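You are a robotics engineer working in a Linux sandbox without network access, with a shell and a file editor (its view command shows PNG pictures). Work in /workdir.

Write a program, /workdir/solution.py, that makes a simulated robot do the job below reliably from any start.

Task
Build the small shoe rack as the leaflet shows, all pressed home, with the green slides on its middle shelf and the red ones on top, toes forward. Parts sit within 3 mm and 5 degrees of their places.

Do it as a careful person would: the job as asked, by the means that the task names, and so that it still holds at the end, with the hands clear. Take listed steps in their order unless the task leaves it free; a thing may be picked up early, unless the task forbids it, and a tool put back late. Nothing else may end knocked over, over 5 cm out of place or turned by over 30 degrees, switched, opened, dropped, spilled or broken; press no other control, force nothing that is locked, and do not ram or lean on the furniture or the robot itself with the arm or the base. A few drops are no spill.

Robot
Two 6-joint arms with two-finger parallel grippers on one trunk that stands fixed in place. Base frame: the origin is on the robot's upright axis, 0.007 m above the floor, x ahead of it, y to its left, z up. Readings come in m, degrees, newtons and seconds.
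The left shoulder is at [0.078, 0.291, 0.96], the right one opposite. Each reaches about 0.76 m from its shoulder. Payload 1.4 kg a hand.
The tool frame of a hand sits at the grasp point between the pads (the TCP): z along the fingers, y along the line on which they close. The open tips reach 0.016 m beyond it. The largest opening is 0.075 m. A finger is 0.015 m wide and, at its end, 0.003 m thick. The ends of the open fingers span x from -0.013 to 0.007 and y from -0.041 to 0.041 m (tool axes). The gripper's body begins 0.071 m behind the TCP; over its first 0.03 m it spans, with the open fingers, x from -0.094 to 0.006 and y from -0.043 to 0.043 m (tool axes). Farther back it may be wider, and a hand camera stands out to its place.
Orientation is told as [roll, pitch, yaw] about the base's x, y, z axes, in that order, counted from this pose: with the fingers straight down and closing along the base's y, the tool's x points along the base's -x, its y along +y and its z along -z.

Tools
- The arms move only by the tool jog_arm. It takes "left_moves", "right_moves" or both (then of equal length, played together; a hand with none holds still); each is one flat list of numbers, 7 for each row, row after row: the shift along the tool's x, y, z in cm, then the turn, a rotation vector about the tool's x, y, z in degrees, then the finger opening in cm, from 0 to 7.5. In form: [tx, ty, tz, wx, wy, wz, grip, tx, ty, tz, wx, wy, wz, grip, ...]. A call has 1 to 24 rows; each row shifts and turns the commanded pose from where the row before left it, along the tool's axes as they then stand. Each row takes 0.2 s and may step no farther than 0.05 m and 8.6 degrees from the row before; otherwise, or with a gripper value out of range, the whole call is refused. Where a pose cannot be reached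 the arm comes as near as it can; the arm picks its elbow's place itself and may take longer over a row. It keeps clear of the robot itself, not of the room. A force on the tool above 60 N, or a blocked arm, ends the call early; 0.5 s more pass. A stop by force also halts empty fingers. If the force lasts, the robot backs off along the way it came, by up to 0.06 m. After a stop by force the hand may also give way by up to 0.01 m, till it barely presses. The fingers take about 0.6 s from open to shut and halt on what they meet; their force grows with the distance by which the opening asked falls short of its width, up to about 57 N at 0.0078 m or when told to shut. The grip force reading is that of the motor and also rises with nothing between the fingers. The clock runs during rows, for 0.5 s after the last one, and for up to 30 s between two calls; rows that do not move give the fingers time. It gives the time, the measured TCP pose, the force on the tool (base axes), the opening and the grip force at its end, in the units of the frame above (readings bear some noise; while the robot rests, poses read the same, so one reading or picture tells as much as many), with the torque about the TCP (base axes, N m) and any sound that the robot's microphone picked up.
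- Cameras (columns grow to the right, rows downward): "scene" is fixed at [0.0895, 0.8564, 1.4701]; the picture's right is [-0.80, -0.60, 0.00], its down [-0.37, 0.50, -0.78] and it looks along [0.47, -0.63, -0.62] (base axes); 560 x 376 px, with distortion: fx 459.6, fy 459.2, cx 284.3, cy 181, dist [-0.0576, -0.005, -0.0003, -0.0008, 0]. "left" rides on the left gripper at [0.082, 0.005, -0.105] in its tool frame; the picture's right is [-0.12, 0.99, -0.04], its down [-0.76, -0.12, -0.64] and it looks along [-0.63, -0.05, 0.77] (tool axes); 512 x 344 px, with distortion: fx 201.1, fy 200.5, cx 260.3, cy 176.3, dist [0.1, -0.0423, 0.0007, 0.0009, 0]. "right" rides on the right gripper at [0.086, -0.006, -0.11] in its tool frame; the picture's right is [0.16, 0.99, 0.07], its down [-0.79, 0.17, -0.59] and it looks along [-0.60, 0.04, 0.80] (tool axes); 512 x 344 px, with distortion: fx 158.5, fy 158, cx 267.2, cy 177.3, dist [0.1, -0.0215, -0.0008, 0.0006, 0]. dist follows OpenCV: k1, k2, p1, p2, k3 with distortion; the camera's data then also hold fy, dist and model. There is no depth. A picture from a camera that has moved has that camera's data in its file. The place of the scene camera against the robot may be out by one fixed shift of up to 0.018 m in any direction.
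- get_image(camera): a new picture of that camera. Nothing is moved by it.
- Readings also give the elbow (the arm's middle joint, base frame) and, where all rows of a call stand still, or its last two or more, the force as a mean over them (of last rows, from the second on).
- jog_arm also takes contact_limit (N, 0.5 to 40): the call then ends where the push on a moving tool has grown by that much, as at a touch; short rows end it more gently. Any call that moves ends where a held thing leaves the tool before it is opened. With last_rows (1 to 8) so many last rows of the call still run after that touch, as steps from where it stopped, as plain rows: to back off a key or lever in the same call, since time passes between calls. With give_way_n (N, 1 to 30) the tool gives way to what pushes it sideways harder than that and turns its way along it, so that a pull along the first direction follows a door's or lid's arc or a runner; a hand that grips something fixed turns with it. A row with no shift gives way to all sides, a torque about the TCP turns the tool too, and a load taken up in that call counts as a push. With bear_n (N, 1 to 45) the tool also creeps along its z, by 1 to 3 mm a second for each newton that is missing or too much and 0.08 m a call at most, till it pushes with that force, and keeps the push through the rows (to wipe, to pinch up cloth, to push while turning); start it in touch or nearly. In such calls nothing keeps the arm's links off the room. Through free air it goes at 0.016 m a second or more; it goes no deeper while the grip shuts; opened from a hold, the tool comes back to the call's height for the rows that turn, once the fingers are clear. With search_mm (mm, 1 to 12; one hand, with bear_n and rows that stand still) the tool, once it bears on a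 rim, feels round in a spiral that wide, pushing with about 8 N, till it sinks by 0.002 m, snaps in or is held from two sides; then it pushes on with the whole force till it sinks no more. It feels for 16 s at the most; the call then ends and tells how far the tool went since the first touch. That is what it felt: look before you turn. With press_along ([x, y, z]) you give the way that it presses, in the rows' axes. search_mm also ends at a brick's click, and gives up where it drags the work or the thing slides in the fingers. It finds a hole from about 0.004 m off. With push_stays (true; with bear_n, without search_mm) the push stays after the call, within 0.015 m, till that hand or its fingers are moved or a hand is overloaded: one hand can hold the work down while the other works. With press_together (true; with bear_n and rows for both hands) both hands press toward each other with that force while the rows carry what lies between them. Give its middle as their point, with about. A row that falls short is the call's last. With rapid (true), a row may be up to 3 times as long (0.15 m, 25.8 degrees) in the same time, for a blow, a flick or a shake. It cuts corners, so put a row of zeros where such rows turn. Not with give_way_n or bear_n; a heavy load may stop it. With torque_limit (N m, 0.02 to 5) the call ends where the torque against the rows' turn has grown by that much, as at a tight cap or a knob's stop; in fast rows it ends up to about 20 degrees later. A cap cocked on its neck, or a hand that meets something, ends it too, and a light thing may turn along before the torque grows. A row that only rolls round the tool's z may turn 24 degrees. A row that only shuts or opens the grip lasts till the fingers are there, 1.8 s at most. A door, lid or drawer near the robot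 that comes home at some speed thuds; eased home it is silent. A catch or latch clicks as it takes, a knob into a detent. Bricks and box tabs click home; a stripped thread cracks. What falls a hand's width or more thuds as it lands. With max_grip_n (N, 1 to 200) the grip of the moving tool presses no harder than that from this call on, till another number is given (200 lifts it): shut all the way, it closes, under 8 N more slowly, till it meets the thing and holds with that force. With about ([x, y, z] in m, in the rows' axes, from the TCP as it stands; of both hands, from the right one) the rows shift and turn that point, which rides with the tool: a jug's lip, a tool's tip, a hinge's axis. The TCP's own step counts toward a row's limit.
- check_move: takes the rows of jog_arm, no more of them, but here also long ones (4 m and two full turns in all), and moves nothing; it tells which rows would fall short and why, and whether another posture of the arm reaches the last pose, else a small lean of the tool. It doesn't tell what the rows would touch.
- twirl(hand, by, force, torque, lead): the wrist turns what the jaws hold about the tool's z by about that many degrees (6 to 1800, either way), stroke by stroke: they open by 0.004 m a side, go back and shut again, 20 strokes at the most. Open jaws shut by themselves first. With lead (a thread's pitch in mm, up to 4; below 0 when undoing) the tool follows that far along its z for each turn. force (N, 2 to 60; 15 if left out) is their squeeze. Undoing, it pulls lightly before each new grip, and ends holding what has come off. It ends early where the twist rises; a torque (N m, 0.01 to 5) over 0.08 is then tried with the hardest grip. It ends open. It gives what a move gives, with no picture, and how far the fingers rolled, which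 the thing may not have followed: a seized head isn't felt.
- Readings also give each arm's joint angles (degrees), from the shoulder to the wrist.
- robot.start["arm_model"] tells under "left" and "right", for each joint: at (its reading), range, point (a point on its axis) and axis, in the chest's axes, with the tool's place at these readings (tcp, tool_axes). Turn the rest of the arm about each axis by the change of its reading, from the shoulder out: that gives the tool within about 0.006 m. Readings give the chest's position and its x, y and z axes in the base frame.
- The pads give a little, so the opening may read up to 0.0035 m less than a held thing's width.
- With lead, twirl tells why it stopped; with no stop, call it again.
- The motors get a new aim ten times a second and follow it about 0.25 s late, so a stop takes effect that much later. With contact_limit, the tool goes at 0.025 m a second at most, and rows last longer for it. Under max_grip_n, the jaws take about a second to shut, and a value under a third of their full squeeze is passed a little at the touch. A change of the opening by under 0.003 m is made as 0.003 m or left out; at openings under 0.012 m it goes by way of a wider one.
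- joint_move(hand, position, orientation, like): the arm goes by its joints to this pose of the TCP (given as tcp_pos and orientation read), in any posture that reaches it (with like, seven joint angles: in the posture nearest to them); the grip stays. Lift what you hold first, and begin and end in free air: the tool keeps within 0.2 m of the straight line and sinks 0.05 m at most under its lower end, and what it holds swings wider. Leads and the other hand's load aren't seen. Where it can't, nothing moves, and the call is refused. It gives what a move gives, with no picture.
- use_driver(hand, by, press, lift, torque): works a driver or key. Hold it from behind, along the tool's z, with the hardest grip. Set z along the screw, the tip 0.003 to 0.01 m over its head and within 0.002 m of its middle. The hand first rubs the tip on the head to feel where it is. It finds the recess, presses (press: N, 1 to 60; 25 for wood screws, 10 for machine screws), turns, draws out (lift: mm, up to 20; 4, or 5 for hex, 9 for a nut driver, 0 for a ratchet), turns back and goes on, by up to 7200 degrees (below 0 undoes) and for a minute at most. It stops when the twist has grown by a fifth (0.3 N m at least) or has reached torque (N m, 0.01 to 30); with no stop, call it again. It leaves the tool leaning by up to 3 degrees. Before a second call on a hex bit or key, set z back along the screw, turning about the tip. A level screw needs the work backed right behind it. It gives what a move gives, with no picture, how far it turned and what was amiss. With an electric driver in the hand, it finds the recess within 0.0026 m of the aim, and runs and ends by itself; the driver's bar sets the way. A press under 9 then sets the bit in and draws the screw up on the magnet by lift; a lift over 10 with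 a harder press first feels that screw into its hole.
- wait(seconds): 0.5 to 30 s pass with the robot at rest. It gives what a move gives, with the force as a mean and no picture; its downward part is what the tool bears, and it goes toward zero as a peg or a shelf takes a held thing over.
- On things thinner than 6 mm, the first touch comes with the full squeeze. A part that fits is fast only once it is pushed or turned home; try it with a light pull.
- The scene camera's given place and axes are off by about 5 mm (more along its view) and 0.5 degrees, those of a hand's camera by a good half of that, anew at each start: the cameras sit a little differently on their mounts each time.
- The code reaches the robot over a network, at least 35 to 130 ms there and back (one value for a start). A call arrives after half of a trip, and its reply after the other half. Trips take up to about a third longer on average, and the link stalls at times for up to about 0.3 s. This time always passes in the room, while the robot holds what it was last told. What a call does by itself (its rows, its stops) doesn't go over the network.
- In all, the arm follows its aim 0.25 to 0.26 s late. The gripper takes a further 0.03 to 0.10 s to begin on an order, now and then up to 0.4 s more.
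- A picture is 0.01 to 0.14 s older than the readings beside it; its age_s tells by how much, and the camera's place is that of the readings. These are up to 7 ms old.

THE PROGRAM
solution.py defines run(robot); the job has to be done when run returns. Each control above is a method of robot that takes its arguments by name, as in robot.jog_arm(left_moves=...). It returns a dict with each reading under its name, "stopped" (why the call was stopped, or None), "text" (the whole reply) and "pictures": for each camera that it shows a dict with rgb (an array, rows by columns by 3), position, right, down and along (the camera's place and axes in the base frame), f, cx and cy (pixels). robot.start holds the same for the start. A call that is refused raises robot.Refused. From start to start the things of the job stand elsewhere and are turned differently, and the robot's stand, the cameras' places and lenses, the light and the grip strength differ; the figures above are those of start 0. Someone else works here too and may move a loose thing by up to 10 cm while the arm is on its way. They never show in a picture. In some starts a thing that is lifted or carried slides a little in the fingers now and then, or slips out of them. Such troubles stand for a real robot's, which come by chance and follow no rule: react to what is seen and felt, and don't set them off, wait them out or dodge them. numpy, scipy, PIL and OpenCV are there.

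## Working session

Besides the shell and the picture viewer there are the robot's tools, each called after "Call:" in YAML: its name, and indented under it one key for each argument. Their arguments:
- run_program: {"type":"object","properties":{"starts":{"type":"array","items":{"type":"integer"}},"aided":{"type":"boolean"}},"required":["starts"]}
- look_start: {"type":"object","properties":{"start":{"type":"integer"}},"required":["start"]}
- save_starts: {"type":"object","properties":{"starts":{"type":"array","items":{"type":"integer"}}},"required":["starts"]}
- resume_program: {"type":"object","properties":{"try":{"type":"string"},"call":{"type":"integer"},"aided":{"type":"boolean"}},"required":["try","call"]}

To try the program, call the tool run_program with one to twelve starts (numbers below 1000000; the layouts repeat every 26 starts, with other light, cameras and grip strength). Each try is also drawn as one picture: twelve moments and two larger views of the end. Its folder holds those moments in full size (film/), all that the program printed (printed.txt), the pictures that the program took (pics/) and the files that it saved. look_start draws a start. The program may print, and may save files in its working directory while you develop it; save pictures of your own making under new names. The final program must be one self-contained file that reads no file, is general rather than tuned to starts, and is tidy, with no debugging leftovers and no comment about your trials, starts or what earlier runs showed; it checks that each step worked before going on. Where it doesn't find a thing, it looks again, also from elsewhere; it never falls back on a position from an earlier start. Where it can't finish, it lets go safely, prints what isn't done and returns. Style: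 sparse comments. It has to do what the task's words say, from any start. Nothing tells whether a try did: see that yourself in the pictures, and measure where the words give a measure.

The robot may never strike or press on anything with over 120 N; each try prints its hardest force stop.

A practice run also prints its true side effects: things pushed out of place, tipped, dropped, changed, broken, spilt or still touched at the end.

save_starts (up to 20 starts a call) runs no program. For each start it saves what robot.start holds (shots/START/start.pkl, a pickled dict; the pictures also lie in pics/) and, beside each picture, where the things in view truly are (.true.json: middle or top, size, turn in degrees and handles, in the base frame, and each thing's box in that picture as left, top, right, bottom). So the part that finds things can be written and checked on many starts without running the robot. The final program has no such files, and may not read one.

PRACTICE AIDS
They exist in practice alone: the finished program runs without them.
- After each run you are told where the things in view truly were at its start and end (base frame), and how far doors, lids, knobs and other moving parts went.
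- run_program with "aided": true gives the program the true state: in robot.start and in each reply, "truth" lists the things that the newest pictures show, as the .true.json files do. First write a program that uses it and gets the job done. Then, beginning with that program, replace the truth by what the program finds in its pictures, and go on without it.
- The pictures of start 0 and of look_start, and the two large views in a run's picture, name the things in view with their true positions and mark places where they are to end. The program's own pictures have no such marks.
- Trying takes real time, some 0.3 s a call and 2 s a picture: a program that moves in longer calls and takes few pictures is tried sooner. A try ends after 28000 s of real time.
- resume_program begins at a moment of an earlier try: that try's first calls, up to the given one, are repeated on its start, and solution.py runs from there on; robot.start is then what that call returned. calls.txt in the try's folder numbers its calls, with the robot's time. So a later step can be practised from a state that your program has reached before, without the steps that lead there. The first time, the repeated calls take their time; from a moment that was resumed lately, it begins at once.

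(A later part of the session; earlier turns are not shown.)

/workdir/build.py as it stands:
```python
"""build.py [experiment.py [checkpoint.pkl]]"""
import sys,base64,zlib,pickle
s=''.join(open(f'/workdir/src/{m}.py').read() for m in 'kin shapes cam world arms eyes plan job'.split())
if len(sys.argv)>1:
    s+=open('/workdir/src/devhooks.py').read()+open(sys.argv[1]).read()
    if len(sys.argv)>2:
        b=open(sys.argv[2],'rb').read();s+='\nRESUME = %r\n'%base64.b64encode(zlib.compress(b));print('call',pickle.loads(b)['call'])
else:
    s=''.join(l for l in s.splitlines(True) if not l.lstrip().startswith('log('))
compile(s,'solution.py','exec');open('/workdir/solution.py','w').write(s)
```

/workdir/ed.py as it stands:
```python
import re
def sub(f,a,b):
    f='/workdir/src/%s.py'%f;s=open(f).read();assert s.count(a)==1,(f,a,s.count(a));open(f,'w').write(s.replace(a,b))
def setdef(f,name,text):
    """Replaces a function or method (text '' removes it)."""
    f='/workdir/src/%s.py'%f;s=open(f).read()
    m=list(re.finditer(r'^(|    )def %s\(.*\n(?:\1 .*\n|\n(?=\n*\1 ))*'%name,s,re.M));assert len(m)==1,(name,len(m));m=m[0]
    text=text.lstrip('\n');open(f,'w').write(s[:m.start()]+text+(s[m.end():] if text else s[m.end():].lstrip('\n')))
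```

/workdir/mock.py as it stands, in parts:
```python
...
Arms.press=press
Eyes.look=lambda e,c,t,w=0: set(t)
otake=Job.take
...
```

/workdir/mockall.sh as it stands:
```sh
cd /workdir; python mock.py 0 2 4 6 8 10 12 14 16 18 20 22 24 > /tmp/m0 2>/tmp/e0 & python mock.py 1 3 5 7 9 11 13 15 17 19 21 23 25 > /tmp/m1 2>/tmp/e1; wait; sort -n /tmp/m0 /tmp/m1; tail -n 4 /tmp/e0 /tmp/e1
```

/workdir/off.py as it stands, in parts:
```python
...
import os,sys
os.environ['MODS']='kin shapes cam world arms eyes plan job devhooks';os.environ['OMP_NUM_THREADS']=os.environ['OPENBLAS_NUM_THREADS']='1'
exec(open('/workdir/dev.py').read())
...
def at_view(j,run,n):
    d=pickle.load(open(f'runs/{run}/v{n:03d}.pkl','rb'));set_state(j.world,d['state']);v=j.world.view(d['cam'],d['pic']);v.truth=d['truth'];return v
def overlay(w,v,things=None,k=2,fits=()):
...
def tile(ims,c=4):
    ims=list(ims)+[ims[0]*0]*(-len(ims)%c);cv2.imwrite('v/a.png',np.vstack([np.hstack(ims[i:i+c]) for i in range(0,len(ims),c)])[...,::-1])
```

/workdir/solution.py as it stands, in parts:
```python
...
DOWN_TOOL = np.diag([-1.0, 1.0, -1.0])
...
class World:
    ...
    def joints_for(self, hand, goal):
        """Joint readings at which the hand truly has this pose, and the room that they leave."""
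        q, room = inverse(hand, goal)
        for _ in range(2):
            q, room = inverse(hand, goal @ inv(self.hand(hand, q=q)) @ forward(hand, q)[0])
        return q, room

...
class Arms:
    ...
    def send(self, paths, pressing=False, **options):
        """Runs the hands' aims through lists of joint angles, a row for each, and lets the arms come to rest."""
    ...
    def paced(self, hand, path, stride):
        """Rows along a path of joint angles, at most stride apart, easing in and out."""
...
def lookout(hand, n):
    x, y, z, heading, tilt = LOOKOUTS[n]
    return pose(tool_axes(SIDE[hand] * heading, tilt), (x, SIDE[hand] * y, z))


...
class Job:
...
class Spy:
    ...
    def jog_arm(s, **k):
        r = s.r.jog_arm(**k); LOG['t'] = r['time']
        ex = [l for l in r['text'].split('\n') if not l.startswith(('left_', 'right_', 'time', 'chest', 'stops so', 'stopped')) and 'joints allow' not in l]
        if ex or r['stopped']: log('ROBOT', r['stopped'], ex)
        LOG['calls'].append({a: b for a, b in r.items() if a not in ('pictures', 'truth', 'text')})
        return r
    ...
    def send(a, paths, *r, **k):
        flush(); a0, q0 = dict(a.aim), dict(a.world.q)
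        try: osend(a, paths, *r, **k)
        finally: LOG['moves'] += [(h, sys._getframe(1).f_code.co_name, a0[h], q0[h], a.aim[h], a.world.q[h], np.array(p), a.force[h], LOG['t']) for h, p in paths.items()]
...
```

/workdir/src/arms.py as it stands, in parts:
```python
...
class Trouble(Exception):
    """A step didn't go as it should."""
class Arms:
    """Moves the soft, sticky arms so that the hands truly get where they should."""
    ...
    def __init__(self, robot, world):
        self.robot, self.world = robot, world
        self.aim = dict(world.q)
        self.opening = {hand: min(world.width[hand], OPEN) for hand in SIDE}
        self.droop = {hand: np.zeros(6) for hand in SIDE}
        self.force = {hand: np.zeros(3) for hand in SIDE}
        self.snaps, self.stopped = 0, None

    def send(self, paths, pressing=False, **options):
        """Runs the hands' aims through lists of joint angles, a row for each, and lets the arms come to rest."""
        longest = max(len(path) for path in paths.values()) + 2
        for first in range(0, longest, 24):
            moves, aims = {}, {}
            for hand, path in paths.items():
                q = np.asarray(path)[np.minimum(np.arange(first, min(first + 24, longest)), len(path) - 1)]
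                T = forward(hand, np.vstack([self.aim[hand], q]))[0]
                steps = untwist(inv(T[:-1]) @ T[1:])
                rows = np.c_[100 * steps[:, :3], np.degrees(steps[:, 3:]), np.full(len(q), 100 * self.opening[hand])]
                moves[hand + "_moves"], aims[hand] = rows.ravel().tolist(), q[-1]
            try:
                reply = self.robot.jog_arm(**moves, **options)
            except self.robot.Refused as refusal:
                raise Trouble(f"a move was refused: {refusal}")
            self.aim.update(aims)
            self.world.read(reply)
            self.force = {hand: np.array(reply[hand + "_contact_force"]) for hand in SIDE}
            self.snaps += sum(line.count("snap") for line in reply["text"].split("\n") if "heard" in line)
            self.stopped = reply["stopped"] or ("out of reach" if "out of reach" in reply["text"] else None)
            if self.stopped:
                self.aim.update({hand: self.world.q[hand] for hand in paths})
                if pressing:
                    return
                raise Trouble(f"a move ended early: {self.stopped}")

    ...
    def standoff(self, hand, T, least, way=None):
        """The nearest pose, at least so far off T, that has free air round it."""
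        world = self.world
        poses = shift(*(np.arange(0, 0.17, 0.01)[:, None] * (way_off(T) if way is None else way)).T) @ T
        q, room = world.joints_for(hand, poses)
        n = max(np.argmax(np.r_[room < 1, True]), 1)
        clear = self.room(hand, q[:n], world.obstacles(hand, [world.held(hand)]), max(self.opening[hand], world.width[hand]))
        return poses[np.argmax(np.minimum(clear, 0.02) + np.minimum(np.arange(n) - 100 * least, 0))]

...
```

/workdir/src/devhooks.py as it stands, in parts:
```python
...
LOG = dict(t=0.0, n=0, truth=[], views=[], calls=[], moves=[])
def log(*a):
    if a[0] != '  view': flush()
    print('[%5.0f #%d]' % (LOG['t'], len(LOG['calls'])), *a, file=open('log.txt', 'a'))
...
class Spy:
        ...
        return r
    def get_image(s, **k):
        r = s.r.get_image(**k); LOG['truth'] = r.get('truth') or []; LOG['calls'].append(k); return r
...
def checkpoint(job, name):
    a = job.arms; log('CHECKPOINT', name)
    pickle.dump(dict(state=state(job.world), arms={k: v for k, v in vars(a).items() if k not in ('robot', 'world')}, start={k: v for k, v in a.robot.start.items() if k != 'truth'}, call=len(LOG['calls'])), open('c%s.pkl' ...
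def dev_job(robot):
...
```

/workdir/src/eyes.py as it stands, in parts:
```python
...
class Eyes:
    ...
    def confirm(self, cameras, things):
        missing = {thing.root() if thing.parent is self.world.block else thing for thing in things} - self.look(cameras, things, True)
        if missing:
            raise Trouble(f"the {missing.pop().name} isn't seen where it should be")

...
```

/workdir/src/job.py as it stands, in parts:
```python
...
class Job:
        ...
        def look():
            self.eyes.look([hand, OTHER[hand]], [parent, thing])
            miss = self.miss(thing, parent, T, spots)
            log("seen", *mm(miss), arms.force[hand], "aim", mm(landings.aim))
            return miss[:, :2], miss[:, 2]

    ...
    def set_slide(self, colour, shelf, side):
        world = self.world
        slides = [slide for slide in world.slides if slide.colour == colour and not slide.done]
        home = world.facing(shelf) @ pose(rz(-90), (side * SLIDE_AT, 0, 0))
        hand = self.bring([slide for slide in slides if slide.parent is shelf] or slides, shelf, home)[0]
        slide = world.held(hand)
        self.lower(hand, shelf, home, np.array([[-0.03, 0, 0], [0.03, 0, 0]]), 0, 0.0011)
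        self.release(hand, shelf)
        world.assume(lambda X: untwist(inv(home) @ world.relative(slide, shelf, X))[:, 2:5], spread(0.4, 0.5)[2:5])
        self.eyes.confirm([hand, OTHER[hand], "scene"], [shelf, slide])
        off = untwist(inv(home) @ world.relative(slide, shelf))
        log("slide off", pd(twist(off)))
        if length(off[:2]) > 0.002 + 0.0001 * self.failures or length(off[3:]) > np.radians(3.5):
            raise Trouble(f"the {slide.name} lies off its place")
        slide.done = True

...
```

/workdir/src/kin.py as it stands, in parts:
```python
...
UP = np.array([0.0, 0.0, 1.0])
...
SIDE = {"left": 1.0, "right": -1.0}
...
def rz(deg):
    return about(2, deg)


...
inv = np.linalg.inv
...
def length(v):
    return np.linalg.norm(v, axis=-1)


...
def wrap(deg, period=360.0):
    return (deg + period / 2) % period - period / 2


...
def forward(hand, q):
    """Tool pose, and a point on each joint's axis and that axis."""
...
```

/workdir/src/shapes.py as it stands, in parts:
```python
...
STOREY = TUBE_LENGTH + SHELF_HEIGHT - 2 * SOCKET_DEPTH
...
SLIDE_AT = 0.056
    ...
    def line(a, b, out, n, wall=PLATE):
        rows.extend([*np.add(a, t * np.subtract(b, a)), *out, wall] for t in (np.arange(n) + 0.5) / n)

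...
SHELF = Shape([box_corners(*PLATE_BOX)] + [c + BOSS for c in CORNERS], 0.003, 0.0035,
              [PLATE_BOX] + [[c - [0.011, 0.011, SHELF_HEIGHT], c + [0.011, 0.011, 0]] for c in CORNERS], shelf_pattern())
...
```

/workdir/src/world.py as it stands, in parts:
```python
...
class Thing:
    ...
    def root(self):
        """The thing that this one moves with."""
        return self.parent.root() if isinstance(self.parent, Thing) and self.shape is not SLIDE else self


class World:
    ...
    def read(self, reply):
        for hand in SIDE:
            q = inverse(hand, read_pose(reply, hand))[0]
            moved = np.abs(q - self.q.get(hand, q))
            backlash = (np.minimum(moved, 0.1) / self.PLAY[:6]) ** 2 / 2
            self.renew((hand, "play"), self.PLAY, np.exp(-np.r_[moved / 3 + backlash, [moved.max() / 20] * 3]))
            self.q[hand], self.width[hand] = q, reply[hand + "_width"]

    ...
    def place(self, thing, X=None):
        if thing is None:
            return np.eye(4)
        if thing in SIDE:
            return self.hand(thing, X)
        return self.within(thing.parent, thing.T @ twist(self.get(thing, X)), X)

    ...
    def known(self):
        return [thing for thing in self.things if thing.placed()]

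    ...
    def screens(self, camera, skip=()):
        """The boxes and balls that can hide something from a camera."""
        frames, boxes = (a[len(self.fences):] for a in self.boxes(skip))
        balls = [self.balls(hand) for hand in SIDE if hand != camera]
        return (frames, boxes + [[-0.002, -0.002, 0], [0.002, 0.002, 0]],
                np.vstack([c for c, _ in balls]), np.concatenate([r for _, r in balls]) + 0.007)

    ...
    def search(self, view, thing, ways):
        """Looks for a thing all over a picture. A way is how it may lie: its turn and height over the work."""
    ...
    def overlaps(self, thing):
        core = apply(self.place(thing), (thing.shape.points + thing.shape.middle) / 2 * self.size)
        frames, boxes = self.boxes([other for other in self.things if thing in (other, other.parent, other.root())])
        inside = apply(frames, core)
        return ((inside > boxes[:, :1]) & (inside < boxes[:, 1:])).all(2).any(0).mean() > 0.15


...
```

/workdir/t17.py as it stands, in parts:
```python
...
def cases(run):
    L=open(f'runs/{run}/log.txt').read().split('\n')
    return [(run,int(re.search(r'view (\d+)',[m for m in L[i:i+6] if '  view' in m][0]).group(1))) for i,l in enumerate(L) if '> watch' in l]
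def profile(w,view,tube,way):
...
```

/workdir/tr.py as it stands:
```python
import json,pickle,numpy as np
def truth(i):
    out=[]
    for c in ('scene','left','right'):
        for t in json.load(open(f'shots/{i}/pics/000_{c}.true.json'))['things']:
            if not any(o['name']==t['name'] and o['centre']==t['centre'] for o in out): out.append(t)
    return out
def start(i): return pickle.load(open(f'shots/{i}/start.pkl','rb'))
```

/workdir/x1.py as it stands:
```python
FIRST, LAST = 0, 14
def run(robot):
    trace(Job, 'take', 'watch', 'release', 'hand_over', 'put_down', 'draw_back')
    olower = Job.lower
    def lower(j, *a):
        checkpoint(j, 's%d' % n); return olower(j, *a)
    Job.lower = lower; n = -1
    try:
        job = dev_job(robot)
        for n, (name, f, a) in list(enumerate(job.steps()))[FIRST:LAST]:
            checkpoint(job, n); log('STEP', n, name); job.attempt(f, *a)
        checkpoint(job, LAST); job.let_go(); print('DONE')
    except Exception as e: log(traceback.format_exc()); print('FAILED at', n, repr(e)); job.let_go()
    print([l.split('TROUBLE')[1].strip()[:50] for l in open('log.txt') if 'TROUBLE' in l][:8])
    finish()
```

View /workdir/v/a.png

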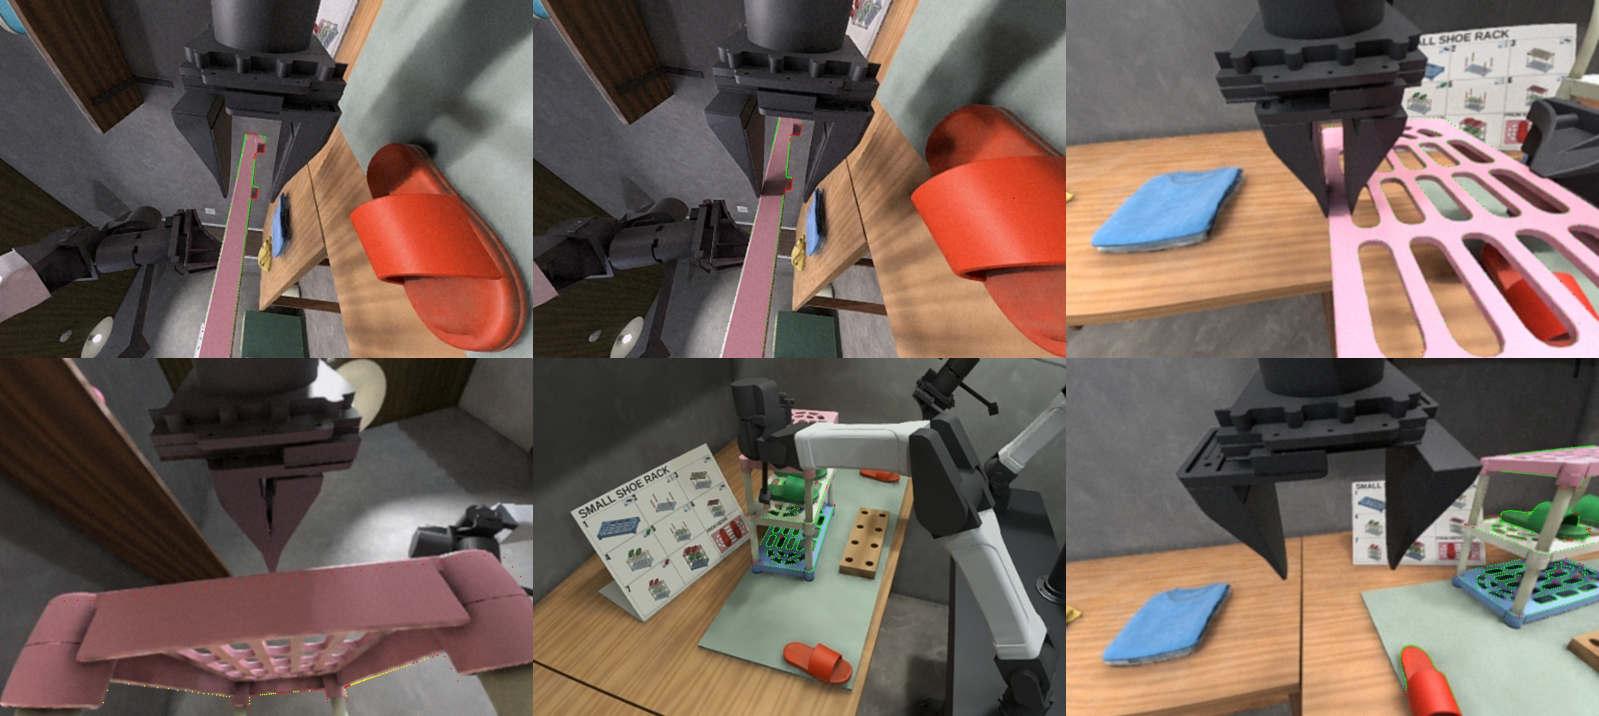

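```bash
cd /workdir && grep -h "\] push [lr]" runs/03[12]*/log.txt | awk '{printf "%s %d; ", $(NF-4), $(NF-3)}'; echo; grep -n "def plot" -A14 dev.py | head -30; cat > t22.py <<'E'
exec(open('off.py').read())
ims=[]
for jn in (1,2,3):
  im=np.full((400,520,3),255,np.uint8)
  for k,run in enumerate(sorted(glob.glob('runs/03[12]*'))):
    if '70' in run: continue
    M=pickle.load(open(f'{run}/moves.pkl','rb'))
    for h,name,a0,q0,a1,q1,p,f,t in M:
        if name not in('travel','glide') or len(p)<3 or length(f)>8: continue
        T,J,A=forward(h,q1);wa=(T[:3,3]+2*J[4])/3;lev=-np.cross(A,wa-J)[:,2]
        d=(p[-1]-p[-3])[jn]
        if abs(d)<.2: continue
        y=(a1-q1)[jn]-Arms.STICKING[jn]*np.sign(d)
        cv2.circle(im,(int(100+lev[jn]*(600 if jn<3 else 2500)),int(200-y*55)),1,(255,0,0) if h=='left' else (0,0,255),-1)
  for y in range(-3,4): cv2.line(im,(0,200+55*y),(520,200+55*y),(200,200,200))
  for x in range(7): cv2.line(im,(100+60*x,0),(100+60*x,400),(200,200,200))
  ims.append(im)
tile(ims,3)
E
python t22.py
```

```text
left 42; right 33; left 39; right 33; [ 0; left 72; right 60; left 24; right 18; left 42; right 39; left 36; right 21; left 69; right 39; left 24; right 15; left 44; right 33; left 18; right 18; left 38; right 38; left 32; right 30; left 54; right 45; left 24; right 24; left 53; right 51; left 51; right 21; left 87; left 86; left 86; left 86; left 86; left 86; left 86; left 15; right 42; left 33; right 86; left 9; right 33; left 30; right 87; left 18; right 21; left 39; right 12; left 71; left 72; right 30; left 86; right 27; left 86; right 57; 
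18:def plot(series,w=250,h=230,title='',line=True):
19-    im=np.full((h,w,3),255,np.uint8);A=np.vstack([np.c_[a,b] for a,b in series]);lo,hi=A.min(0),A.max(0)+1e-9
20-    f=lambda p:np.int32((p-lo)/(hi-lo)*[w-45,30-h]+[38,h-18])
21-    o=f(np.zeros(2));cv2.line(im,(int(o[0]),0),(int(o[0]),h),(200,)*3);cv2.line(im,(0,int(o[1])),(w,int(o[1])),(200,)*3)
22-    for k,(a,b) in enumerate(series):
23-        p=f(np.c_[a,b])
24-        if line: cv2.polylines(im,[p],False,COL[k%7],1,cv2.LINE_AA)
25-        for u in p: cv2.circle(im,tuple(u),2,COL[k%7],-1)
26-    for t,u in(('%.2g'%lo[0],(30,h-4)),('%.2g'%hi[0],(w-35,h-4)),('%.2g'%lo[1],(0,h-18)),('%.2g'%hi[1],(0,12)),(title,(w//2,12))): cv2.putText(im,t,u,0,.38,(0,0,0))
27-    return im
```

View /workdir/v/a.png

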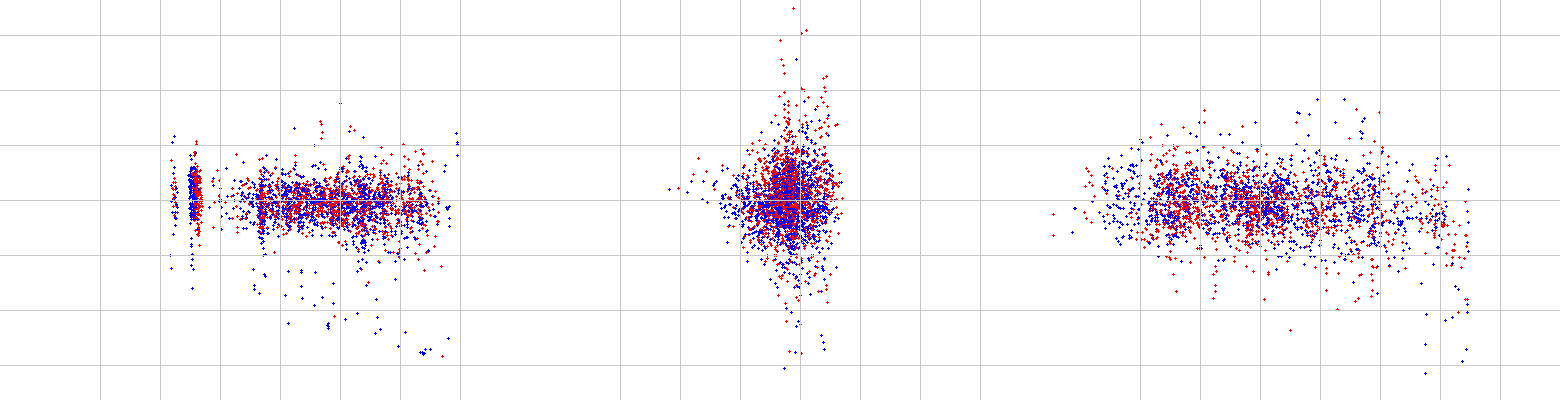

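```bash
cd /workdir && cat > x3.py <<'E'
def run(robot):
    job = Job(robot); w, a = job.world, job.arms
    def go(n, h='right'):
        q = w.joints_for(h, lookout(h, n))[0]; a.send({h: a.paced(h, [q], 0.04)}); return (a.aim[h] - w.q[h]).round(2)
    def tour(): print(*[go(n) for n in (0, 1, 4, 3, 5, 0)], sep='\n')
    tour()
    r = robot.jog_arm(right_moves=[1, 0, 0, 3, 3, 0, 7.5])
    print(robot.check_move(right_moves=[0, 0, 0, 0, 0, 0, 7.5])['text'])
    T = forward('right', a.aim['right'])[0]
    t0 = r['time']
    r = robot.joint_move(hand='right', position=T[:3, 3].tolist(), orientation=Rotation.from_matrix(T[:3, :3] @ DOWN_TOOL).as_euler('xyz', degrees=True).tolist(), like=list(r['right_joint angles']))
    print(r['time'] - t0, r['stopped'], [l for l in r['text'].split('\n') if not l.startswith(('left', 'right', 'chest'))]); w.read(r); print(a.aim['right'] - w.q['right'])
    tour()
E
cp solution.py /tmp/sol_dev.py; python build.py x3.py
```

```text
(no output)
```

Call:
run_program:
  starts: [0]
  aided: true

```text
start 0: the program ran to its end; ended at 32 s after 15 calls; force stops 0; side effects: none; picture: runs/033_start0/film.png
truly, at the start (base frame, m): small blue shelf middle [0.548, 0.076, 0.759], turned -88.0 degrees; small green slide middle [0.398, 0.409, 0.769], turned 28.0 degrees; small green slide middle [0.543, 0.46, 0.769], turned -178.0 degrees; small red slide middle [0.446, -0.338, 0.769], turned 9.0 degrees; small red slide middle [0.615, -0.324, 0.769], turned 12.0 degrees; small cream shelf middle [0.532, -0.166, 0.759], turned 0.0 degrees; small pink shelf middle [0.466, 0.303, 0.759], turned -165.0 degrees; short tube middle [0.405, -0.053, 0.811], turned 18.0 degrees; short tube middle [0.359, -0.055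, 0.811], turned 171.0 degrees; short tube middle [0.402, 0.014, 0.811], turned 82.0 degrees; short tube middle [0.356, 0.012, 0.811], turned -16.0 degrees; short tube middle [0.399, 0.081, 0.811], turned -179.0 degrees; short tube middle [0.353, 0.079, 0.811], turned 3.0 degrees; short tube middle [0.396, 0.148, 0.811], turned -175.0 degrees; short tube middle [0.35, 0.146, 0.811], turned -59.0 degrees; tube block middle [0.378, 0.047, 0.757], turned 93.0 degrees
truly, at the end (base frame, m): small blue shelf middle [0.548, 0.076, 0.759], turned -88.0 degrees; small green slide middle [0.398, 0.409, 0.769], turned 28.0 degrees; small green slide middle [0.543, 0.46, 0.769], turned -178.0 degrees; small red slide middle [0.446, -0.338, 0.769], turned 9.0 degrees; small red slide middle [0.615, -0.324, 0.769], turned 12.0 degrees; small cream shelf middle [0.532, -0.166, 0.759], turned 0.0 degrees; small pink shelf middle [0.466, 0.303, 0.759], turned -165.0 degrees; short tube middle [0.405, -0.053, 0.811], turned 18.0 degrees; short tube middle [0.359, -0.055, 0.811], turned 171.0 degrees; short tube middle [0.402, 0.014, 0.811], turned 82.0 degrees; short tube middle [0.356, 0.012, 0.811], turned -16.0 degrees; short tube middle [0.399, 0.081, 0.811], turned -179.0 degrees; short tube middle [0.353, 0.079, 0.811], turned 3.0 degrees; short tube middle [0.396, 0.148, 0.811], turned -175.0 degrees; short tube middle [0.35, 0.146, 0.811], turned -59.0 degrees; tube block middle [0.378, 0.047, 0.757], turned 93.0 degrees
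[-0.02 -0.56  0.8  -0.66  0.56  0.51]
[-0.07 -0.52  1.3  -1.35 -0.48  0.28]
[-0.4  -0.28  0.06  0.48 -0.35 -0.82]
[-0.03  0.25  0.13 -0.74  0.81 -0.44]
[ 0.11 -0.33  0.19 -0.66 -0.64  0.74]
[ 0.34 -0.01  0.1   0.38  0.39 -0.22]
every row is in reach
0.9000000000000021 None ['time: 17.1']
[-0.2344  0.1322 -0.2556 -0.6018  1.2391 -0.6423]
[-0.1   0.07 -0.22 -0.5   0.61 -0.53]
[ 0.3   0.28 -0.27 -0.59 -0.58  0.59]
[ 0.39 -0.45  0.5   0.15 -0.46 -0.22]
[ 0.31  0.08  0.38 -0.98  0.62 -0.08]
[ 0.    0.34 -1.3   0.14 -0.34  0.32]
[ 0.67 -0.29  0.24  0.37  0.25  0.19]
```

```bash
cd /workdir && python - <<'E'
from ed import *
sub('arms','''        self.snaps, self.stopped = 0, None
''','''        self.snaps, self.stopped, self.reply, self.adrift = 0, None, robot.start, set(SIDE)

    def note(self, reply):
        self.reply = reply
        self.world.read(reply)
        self.force = {hand: np.array(reply[hand + "_contact_force"]) for hand in SIDE}
        self.snaps += sum(line.count("snap") for line in reply["text"].split("\\n") if "heard" in line)
        self.stopped = reply["stopped"] or ("out of reach" if "out of reach" in reply["text"] else None)

    def anchor(self, hand):
        """Makes the commanded pose, from which the rows count and which a stop changes, that of the aim."""
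        T = forward(hand, self.aim[hand])[0]
        turn = Rotation.from_matrix(T[:3, :3] @ DOWN_TOOL).as_euler("xyz", degrees=True)
        with contextlib.suppress(self.robot.Refused):
            self.note(self.robot.joint_move(hand=hand, position=T[:3, 3].tolist(), orientation=turn.tolist(),
                                            like=list(self.reply[hand + "_joint angles"])))
            if not self.stopped:
                self.adrift.remove(hand)
''')
sub('arms','''        longest = max(len(path)''','''        for hand in self.adrift & set(paths):
            self.anchor(hand)
        longest = max(len(path)''')
sub('arms','''            self.world.read(reply)
            self.force = {hand: np.array(reply[hand + "_contact_force"]) for hand in SIDE}
            self.snaps += sum(line.count("snap") for line in reply["text"].split("\\n") if "heard" in line)
            self.stopped = reply["stopped"] or ("out of reach" if "out of reach" in reply["text"] else None)
            if self.stopped:
''','''            self.note(reply)
            if self.stopped:
                self.adrift = set(SIDE)
''')
sub('devhooks','    def get_image(s','''    def joint_move(s, **k):
        try: r = s.r.joint_move(**k)
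        except s.Refused as e: log('ROBOT refused', e); LOG['calls'].append(k); raise
        LOG['t'] = r['time']; LOG['calls'].append({a: b for a, b in r.items() if a not in ('pictures', 'truth', 'text')})
        if r['stopped']: log('ROBOT', r['stopped'])
        return r
    def get_image(s''')
setdef('world','boxes','''
    def boxes(self, skip=(), solid=True):
        """Frames and corners of the fences' and things' boxes. If solid, a fitted shelf fills the room under it."""
        pairs = list(self.fences)
        for thing in self.known():
            if thing not in skip:
                under = STOREY * (solid and thing.shape is SHELF and isinstance(thing.parent, Thing))
                pairs += zip(itertools.repeat(self.place(thing)), (thing.shape.boxes - [under * UP, 0 * UP]) * self.size)
        return inv(np.array([T for T, _ in pairs])), np.array([box for _, box in pairs])
''')
sub('world',"for a in self.boxes(skip))","for a in self.boxes(skip, False))")
sub('world',"(other, other.parent, other.root())])","(other, other.parent, other.root())], False)")
sub('arms','''        return poses[np.argmax(np.minimum(clear, 0.02) + np.minimum(np.arange(n) - 100 * least, 0))]''',
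'''        cut_off = np.minimum.accumulate(clear) < min(clear[0], 0) - 0.008
        return poses[np.argmax(np.minimum(clear, 0.02) + np.minimum(np.arange(n) - 100 * least, 0) - 0.5 * cut_off)]''')
sub('eyes',"missing = {thing.root() if thing.parent is self.world.block else thing for thing in things} - self.look(cameras, things, True)","missing = {thing.root() for thing in things} - self.look(cameras, things, True)")
E
for r in 59 71 72; do echo == $r; grep -B9 "TROUBLE the red slide lies" runs/032_start$r/log.txt | cut -c1-160; done; echo; grep -B6 "TROUBLE" runs/032_start69/log.txt | cut -c1-200; grep -B4 "TROUBLE the pink" runs/032_start71/log.txt | cut -c1-200
```

```text
== 59
[  997 #713] seen [ 0.8 -0.1  6.6] [0.7 0.1 6.1] [2.1 0.5 1.4] aim [0. 0.]
[ 1000 #716]   view 350 right !cr0(99,0.52,0.6) pi1(160,0.86,0.8) re7(27,0.79,0.5)
[ 1000 #716]   view 351 left !cr0(49,0.53,0.5) pi1(153,0.96,0.4) re7(51,0.89,0.6)
[ 1000 #716] seen [ 0.6 -0.5  0.6] [ 0.5 -0.1  0. ] [3.  0.5 1.3] aim [0. 0.]
[ 1000 #716] > release right pink shelf1
[ 1005 #722]   view 352 right pi1(187,0.81,1.2) re7(76,0.84,0.6)
[ 1005 #722]   view 353 left !cr0(54,0.58,0.6) pi1(154,0.96,0.3) re7(82,0.88,0.5)
[ 1005 #722]   view 354 scene bl2(138,0.97,0.2) cr0(65,0.71,0.3) pi1(162,0.83,0.1) re7(72,0.87,0.2)
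[ 1005 #722] slide off [-2.1  0.1  0. ] [0.08 0.07 0.36]
[ 1005 #722] TROUBLE the red slide lies off its place
== 71
[  915 #689] seen [-0.3  1.1  4. ] [-0.3  0.9  4. ] [2.1 2.5 1.1] aim [0. 0.]
[  917 #692]   view 338 right cr2(112,0.91,0.6) pi1(210,0.77,1.8) re7(23,0.68,0.6)
[  917 #692]   view 339 left pi1(187,0.98,0.2) re7(86,0.89,1.1)
[  917 #692] seen [-0.4  1.3 -0.3] [-0.5  1.  -0.4] [1.6 0.8 2.3] aim [0. 0.]
[  917 #692] > release right pink shelf1
[  922 #698]   view 340 right pi1(340,0.94,1.3) re7(79,0.87,0.7)
[  922 #698]   view 341 left pi1(198,0.97,0.3) re7(109,0.80,0.3)
[  922 #698]   view 342 scene bl0(196,0.87,0.2) cr2(115,0.79,0.3) pi1(91,0.87,0.6) re7(64,0.80,0.5)
[  922 #698] slide off [-0.5 -2.2 -0.1] [ 0.12 -0.11  0.27]
[  922 #698] TROUBLE the red slide lies off its place
== 72
[  995 #703] seen [ 0.9 -0.2  3.1] [ 0.9 -0.2  2.6] [3.4 0.5 1.2] aim [0. 0.]
[  997 #706]   view 349 right cr0(142,0.67,0.3) pi2(136,0.74,1.5) re7(31,0.78,0.4)
[  997 #706]   view 350 left bl1(170,0.97,0.2) cr0(93,0.62,0.3) pi2(121,0.90,0.2) re7(39,0.91,0.9)
[  997 #706] seen [ 1.1 -0.7  0.8] [ 1.1 -0.7 -0.1] [1.  0.7 1.7] aim [0. 0.]
[  997 #706] > release right pink shelf2
[ 1003 #712]   view 351 right pi2(186,0.81,1.4) re7(82,0.89,1.1)
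[ 1003 #712]   view 352 left bl1(170,0.98,0.3) cr0(105,0.70,0.2) pi2(128,0.95,0.1) re7(60,0.86,0.3)
[ 1003 #712]   view 353 scene cr0(60,0.83,0.2) pi2(191,0.84,0.4) re7(36,0.71,0.2)
[ 1003 #712] slide off [-1.9  2.1 -0.1] [ 0.05  0.09 -1.23]
[ 1003 #712] TROUBLE the red slide lies off its place

[  960 #725] slide off [-0.1 -0.3 -0.1] [ 0.06 -0.02 -0.17]
[  960 #725] CHECKPOINT 13
[  960 #725] STEP 13 a red slide
[  968 #726] > take right red slide7 tilt 33
[  971 #729]   view 354 right !re7(0,0.00,0.0) !re7(0,0.00,0.0) !re7(0,0.00,0.0) !re7(0,0.00,3.6)
[  971 #729]   view 355 scene bl1(133,0.92,0.3) cr0(73,0.88,0.2) pi2(137,1.00,0.1) !re7(0,0.00,0.0) !re7(0,0.00,0.0) !re7(0,0.00,0.0) !re7(0,0.00,0.0)
[  971 #729] TROUBLE the red slide isn't seen where it should be
[  768 #599] > release left
[  782 #604] push left 71.8915750761109 [0.003 0.    0.016]
[  787 #607]   view 303 left !pi1(52,0.49,0.9)
[  787 #607]   view 304 scene bl0(195,0.88,0.3) cr2(66,0.81,0.4) !pi1(0,0.00,0.0)
[  787 #607] TROUBLE the pink shelf isn't seen where it should be
```

```bash
cd /workdir && cat > t23.py <<'E'
"""slide placement: seen before release, estimate after, truth before/after (slide frame, mm)"""
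exec(open('off.py').read())
import re
R=[]
for run in sorted(sum([glob.glob('runs/%s*'%a) for a in sys.argv[1:]],[])):
    L=open(run+'/log.txt').read().split('\n')
    for i,l in enumerate(L):
        if 'slide off' not in l: continue
        k=max(k for k in range(i) if '] seen' in L[k]);num=lambda s:[float(x) for x in re.findall(r'-?\d+\.\d*',s)]
        seen=np.array(num(L[k])[:6]).reshape(2,3).mean(0);off=num(l)[:2];hand=L[k+1].split('release')[1].split()[0];sh='pink' if 'pink' in L[k+1] else 'cream'
        def tr(a):
            n=int(re.search(r'view (\d+)',L[a]).group(1));d=pickle.load(open(f'{run}/v{n:03d}.pkl','rb'));T=d['truth']
            S=[u for u in T if sh in u['name']]
            if not S: return np.full(2,np.nan),0
            S=S[0];s=d['state']['x'][0];yaw=wrap(S['yaw']+90,180)+180;o=[(rz(-yaw)@np.subtract(u['centre'],S['centre']))[:2] for u in T if {'pink':'red','cream':'green'}[sh] in u['name']]
            o=[(c-[0,sg*SLIDE_AT*s],sg) for c in o for sg in (1,-1)];return [(1000*c,sg) for c,sg in o if length(c)<.01],yaw
        (a,yaw),(b,_)=tr(k-1),tr(i-1)
        if not yaw or not _: continue
        key=(run,sh);first=key not in [r[0] for r in R]
        sg=b[0][1] if len(b)==1 else -[r[1] for r in R if r[0]==key][0] if not first else 0
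        a=[c for c,s in a if s==sg];b=[c for c,s in b if s==sg]
        if a and b: R.append((key,sg,np.r_[SIDE[hand],(rz(-yaw)@seen)[:2],off,a[0],b[0]]))
A=np.array([r[2] for r in R]);np.set_printoptions(precision=2)
for h in (1,-1):
  B=A[A[:,0]==h];print(h,len(B))
  for n,D in (('seen-true',B[:,1:3]-B[:,5:7]),('after-true',B[:,3:5]-B[:,7:9]),('true move',B[:,7:9]-B[:,5:7]),('est move',B[:,3:5]-B[:,1:3]),('seen',B[:,1:3]),('after',B[:,3:5]),('final true',B[:,7:9])): print('  ',n,D.mean(0),D.std(0),np.abs(D).max(0))
E
python t23.py 031 032
```

```text
1 19
   seen-true [-0.12  0.03] [0.56 0.45] [1.28 0.86]
   after-true [-0.04  0.1 ] [0.45 0.44] [0.75 1.15]
   true move [-0.71  0.15] [0.71 0.43] [3. 1.]
   est move [-0.63  0.22] [0.51 0.49] [1.89 1.57]
   seen [ 0.22 -0.32] [0.51 0.33] [1.29 1.25]
   after [-0.41 -0.11] [0.71 0.57] [1.6 1.4]
   final true [-0.37 -0.2 ] [0.98 0.76] [2.01 1.67]
-1 31
   seen-true [0.07 0.02] [0.72 0.46] [1.69 1.09]
   after-true [-0.1   0.04] [0.71 0.41] [2.09 1.01]
   true move [-0.74 -0.31] [0.63 0.54] [2.22 1.51]
   est move [-0.92 -0.3 ] [0.62 0.63] [2.2  1.69]
   seen [0.22 0.13] [0.61 0.58] [1.23 1.03]
   after [-0.69 -0.17] [0.79 0.89] [2.1 2.4]
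   final true [-0.59 -0.21] [0.82 0.94] [1.98 2.33]
```

```bash
cd /workdir && sed -i "s/0.002 + 0.0001 \* self.failures/0.0021 + 0.0001 * self.failures/" src/job.py && sed -i "s/if k not in ('robot', 'world')}/if k not in ('robot', 'world', 'reply')}/" src/devhooks.py && python build.py x1.py && (timeout 570 sh mockall.sh; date)
```

```text
0 r41 l29 r17 l11 r45 <the blue shelf isn't seen where it should be> <the blue shelf isn't seen where it should be> 138s sim 8s cpu
1 l53 (27N) r29 l23 r17 l14 r90 <the blue shelf isn't seen where it should be> <the blue shelf isn't seen where it should be> 164s sim 12s cpu
2 l47 r41 l17 r11 l14 r90 <the blue shelf isn't seen where it should be> <the blue shelf isn't seen where it should be> 167s sim 12s cpu
3 l47 l29 l24 l11 l38 <the blue shelf isn't seen where it should be> <the blue shelf isn't seen where it should be> 145s sim 9s cpu
4 l47 r47 r17 l17 r14 l90 <the blue shelf isn't seen where it should be> <the blue shelf isn't seen where it should be> 166s sim 8s cpu
5 l41 r23 l17 r11 l14 r90 <the blue shelf isn't seen where it should be> <the blue shelf isn't seen where it should be> 164s sim 13s cpu
6 l23 r29 l11 r11 l17 <the blue shelf isn't seen where it should be> <the blue shelf isn't seen where it should be> 141s sim 8s cpu
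7 r41 l29 r11 r23 l41 <the blue shelf isn't seen where it should be> <the blue shelf isn't seen where it should be> 151s sim 7s cpu
8 l35 r11 l11 r11 r41 <the blue shelf isn't seen where it should be> <the blue shelf isn't seen where it should be> 137s sim 11s cpu
9 l29 r23 l11 r11 r41 <the blue shelf isn't seen where it should be> <the blue shelf isn't seen where it should be> 148s sim 14s cpu
10 l41 l30 l17 l11 l41 <the blue shelf isn't seen where it should be> <the blue shelf isn't seen where it should be> 139s sim 7s cpu
11 l17 r17 l11 r11 l26 <the blue shelf isn't seen where it should be> <the blue shelf isn't seen where it should be> 145s sim 10s cpu
12 r29 l29 r11 l11 l14 r90 <the blue shelf isn't seen where it should be> <the blue shelf isn't seen where it should be> 166s sim 13s cpu
13 l41 r29 l11 r11 l36 <the blue shelf isn't seen where it should be> <the blue shelf isn't seen where it should be> 149s sim 13s cpu
14 r41 r29 r17 r11 r0 <the blue shelf isn't seen where it should be> <the blue shelf isn't seen where it should be> 149s sim 8s cpu
15 l41 l29 l18 l11 r14 l41 <the blue shelf isn't seen where it should be> <the blue shelf isn't seen where it should be> 158s sim 7s cpu
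16 l35 r17 l11 r11 l-12 <the blue shelf isn't seen where it should be> <the blue shelf isn't seen where it should be> 139s sim 10s cpu
17 l23 l17 l11 l11 l-6 <the blue shelf isn't seen where it should be> <the blue shelf isn't seen where it should be> 133s sim 5s cpu
18 r35 l29 r17 l11 l-6 <the blue shelf isn't seen where it should be> <the blue shelf isn't seen where it should be> 144s sim 10s cpu
19 r41 r17 l17 r11 r-17 <the blue shelf isn't seen where it should be> <the blue shelf isn't seen where it should be> 160s sim 17s cpu
20 r59 r41 r23 r11 r14 l90 <the blue shelf isn't seen where it should be> <the blue shelf isn't seen where it should be> 171s sim 10s cpu
21 l29 l17 l11 l11 l23 <the blue shelf isn't seen where it should be> <the blue shelf isn't seen where it should be> 141s sim 18s cpu
22 l29 l18 l11 l11 l32 <the blue shelf isn't seen where it should be> <the blue shelf isn't seen where it should be> 144s sim 8s cpu
23 l59 (27N) l36 l29 l11 l14 r90 <the blue shelf isn't seen where it should be> <the blue shelf isn't seen where it should be> 156s sim 6s cpu
24 l35 l35 l11 l11 l-3 <the blue shelf isn't seen where it should be> <the blue shelf isn't seen where it should be> 136s sim 9s cpu
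25 l29 r29 l11 l11 r38 <the blue shelf isn't seen where it should be> <the blue shelf isn't seen where it should be> 138s sim 11s cpu
==> /tmp/e0 <==

==> /tmp/e1 <==
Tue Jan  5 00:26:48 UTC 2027
```

```bash
cd /workdir && python - <<'E'
from ed import *
setdef('eyes','confirm','''
    def confirm(self, cameras, things):
        seen = self.look(cameras, things, True)
        for thing in things:
            if thing.root() not in seen:
                raise Trouble(f"the {thing.name} isn't seen where it should be")
''')
E
sed -i 's/Eyes.look=lambda e,c,t,w=0: set(t)/Eyes.look=lambda e,c,t,w=0: {u.root() for u in t}/' mock.py; python build.py x1.py; (sh mockall.sh > /tmp/mock.out 2>&1 &) ; sleep 5
```

```text
(no output)
```

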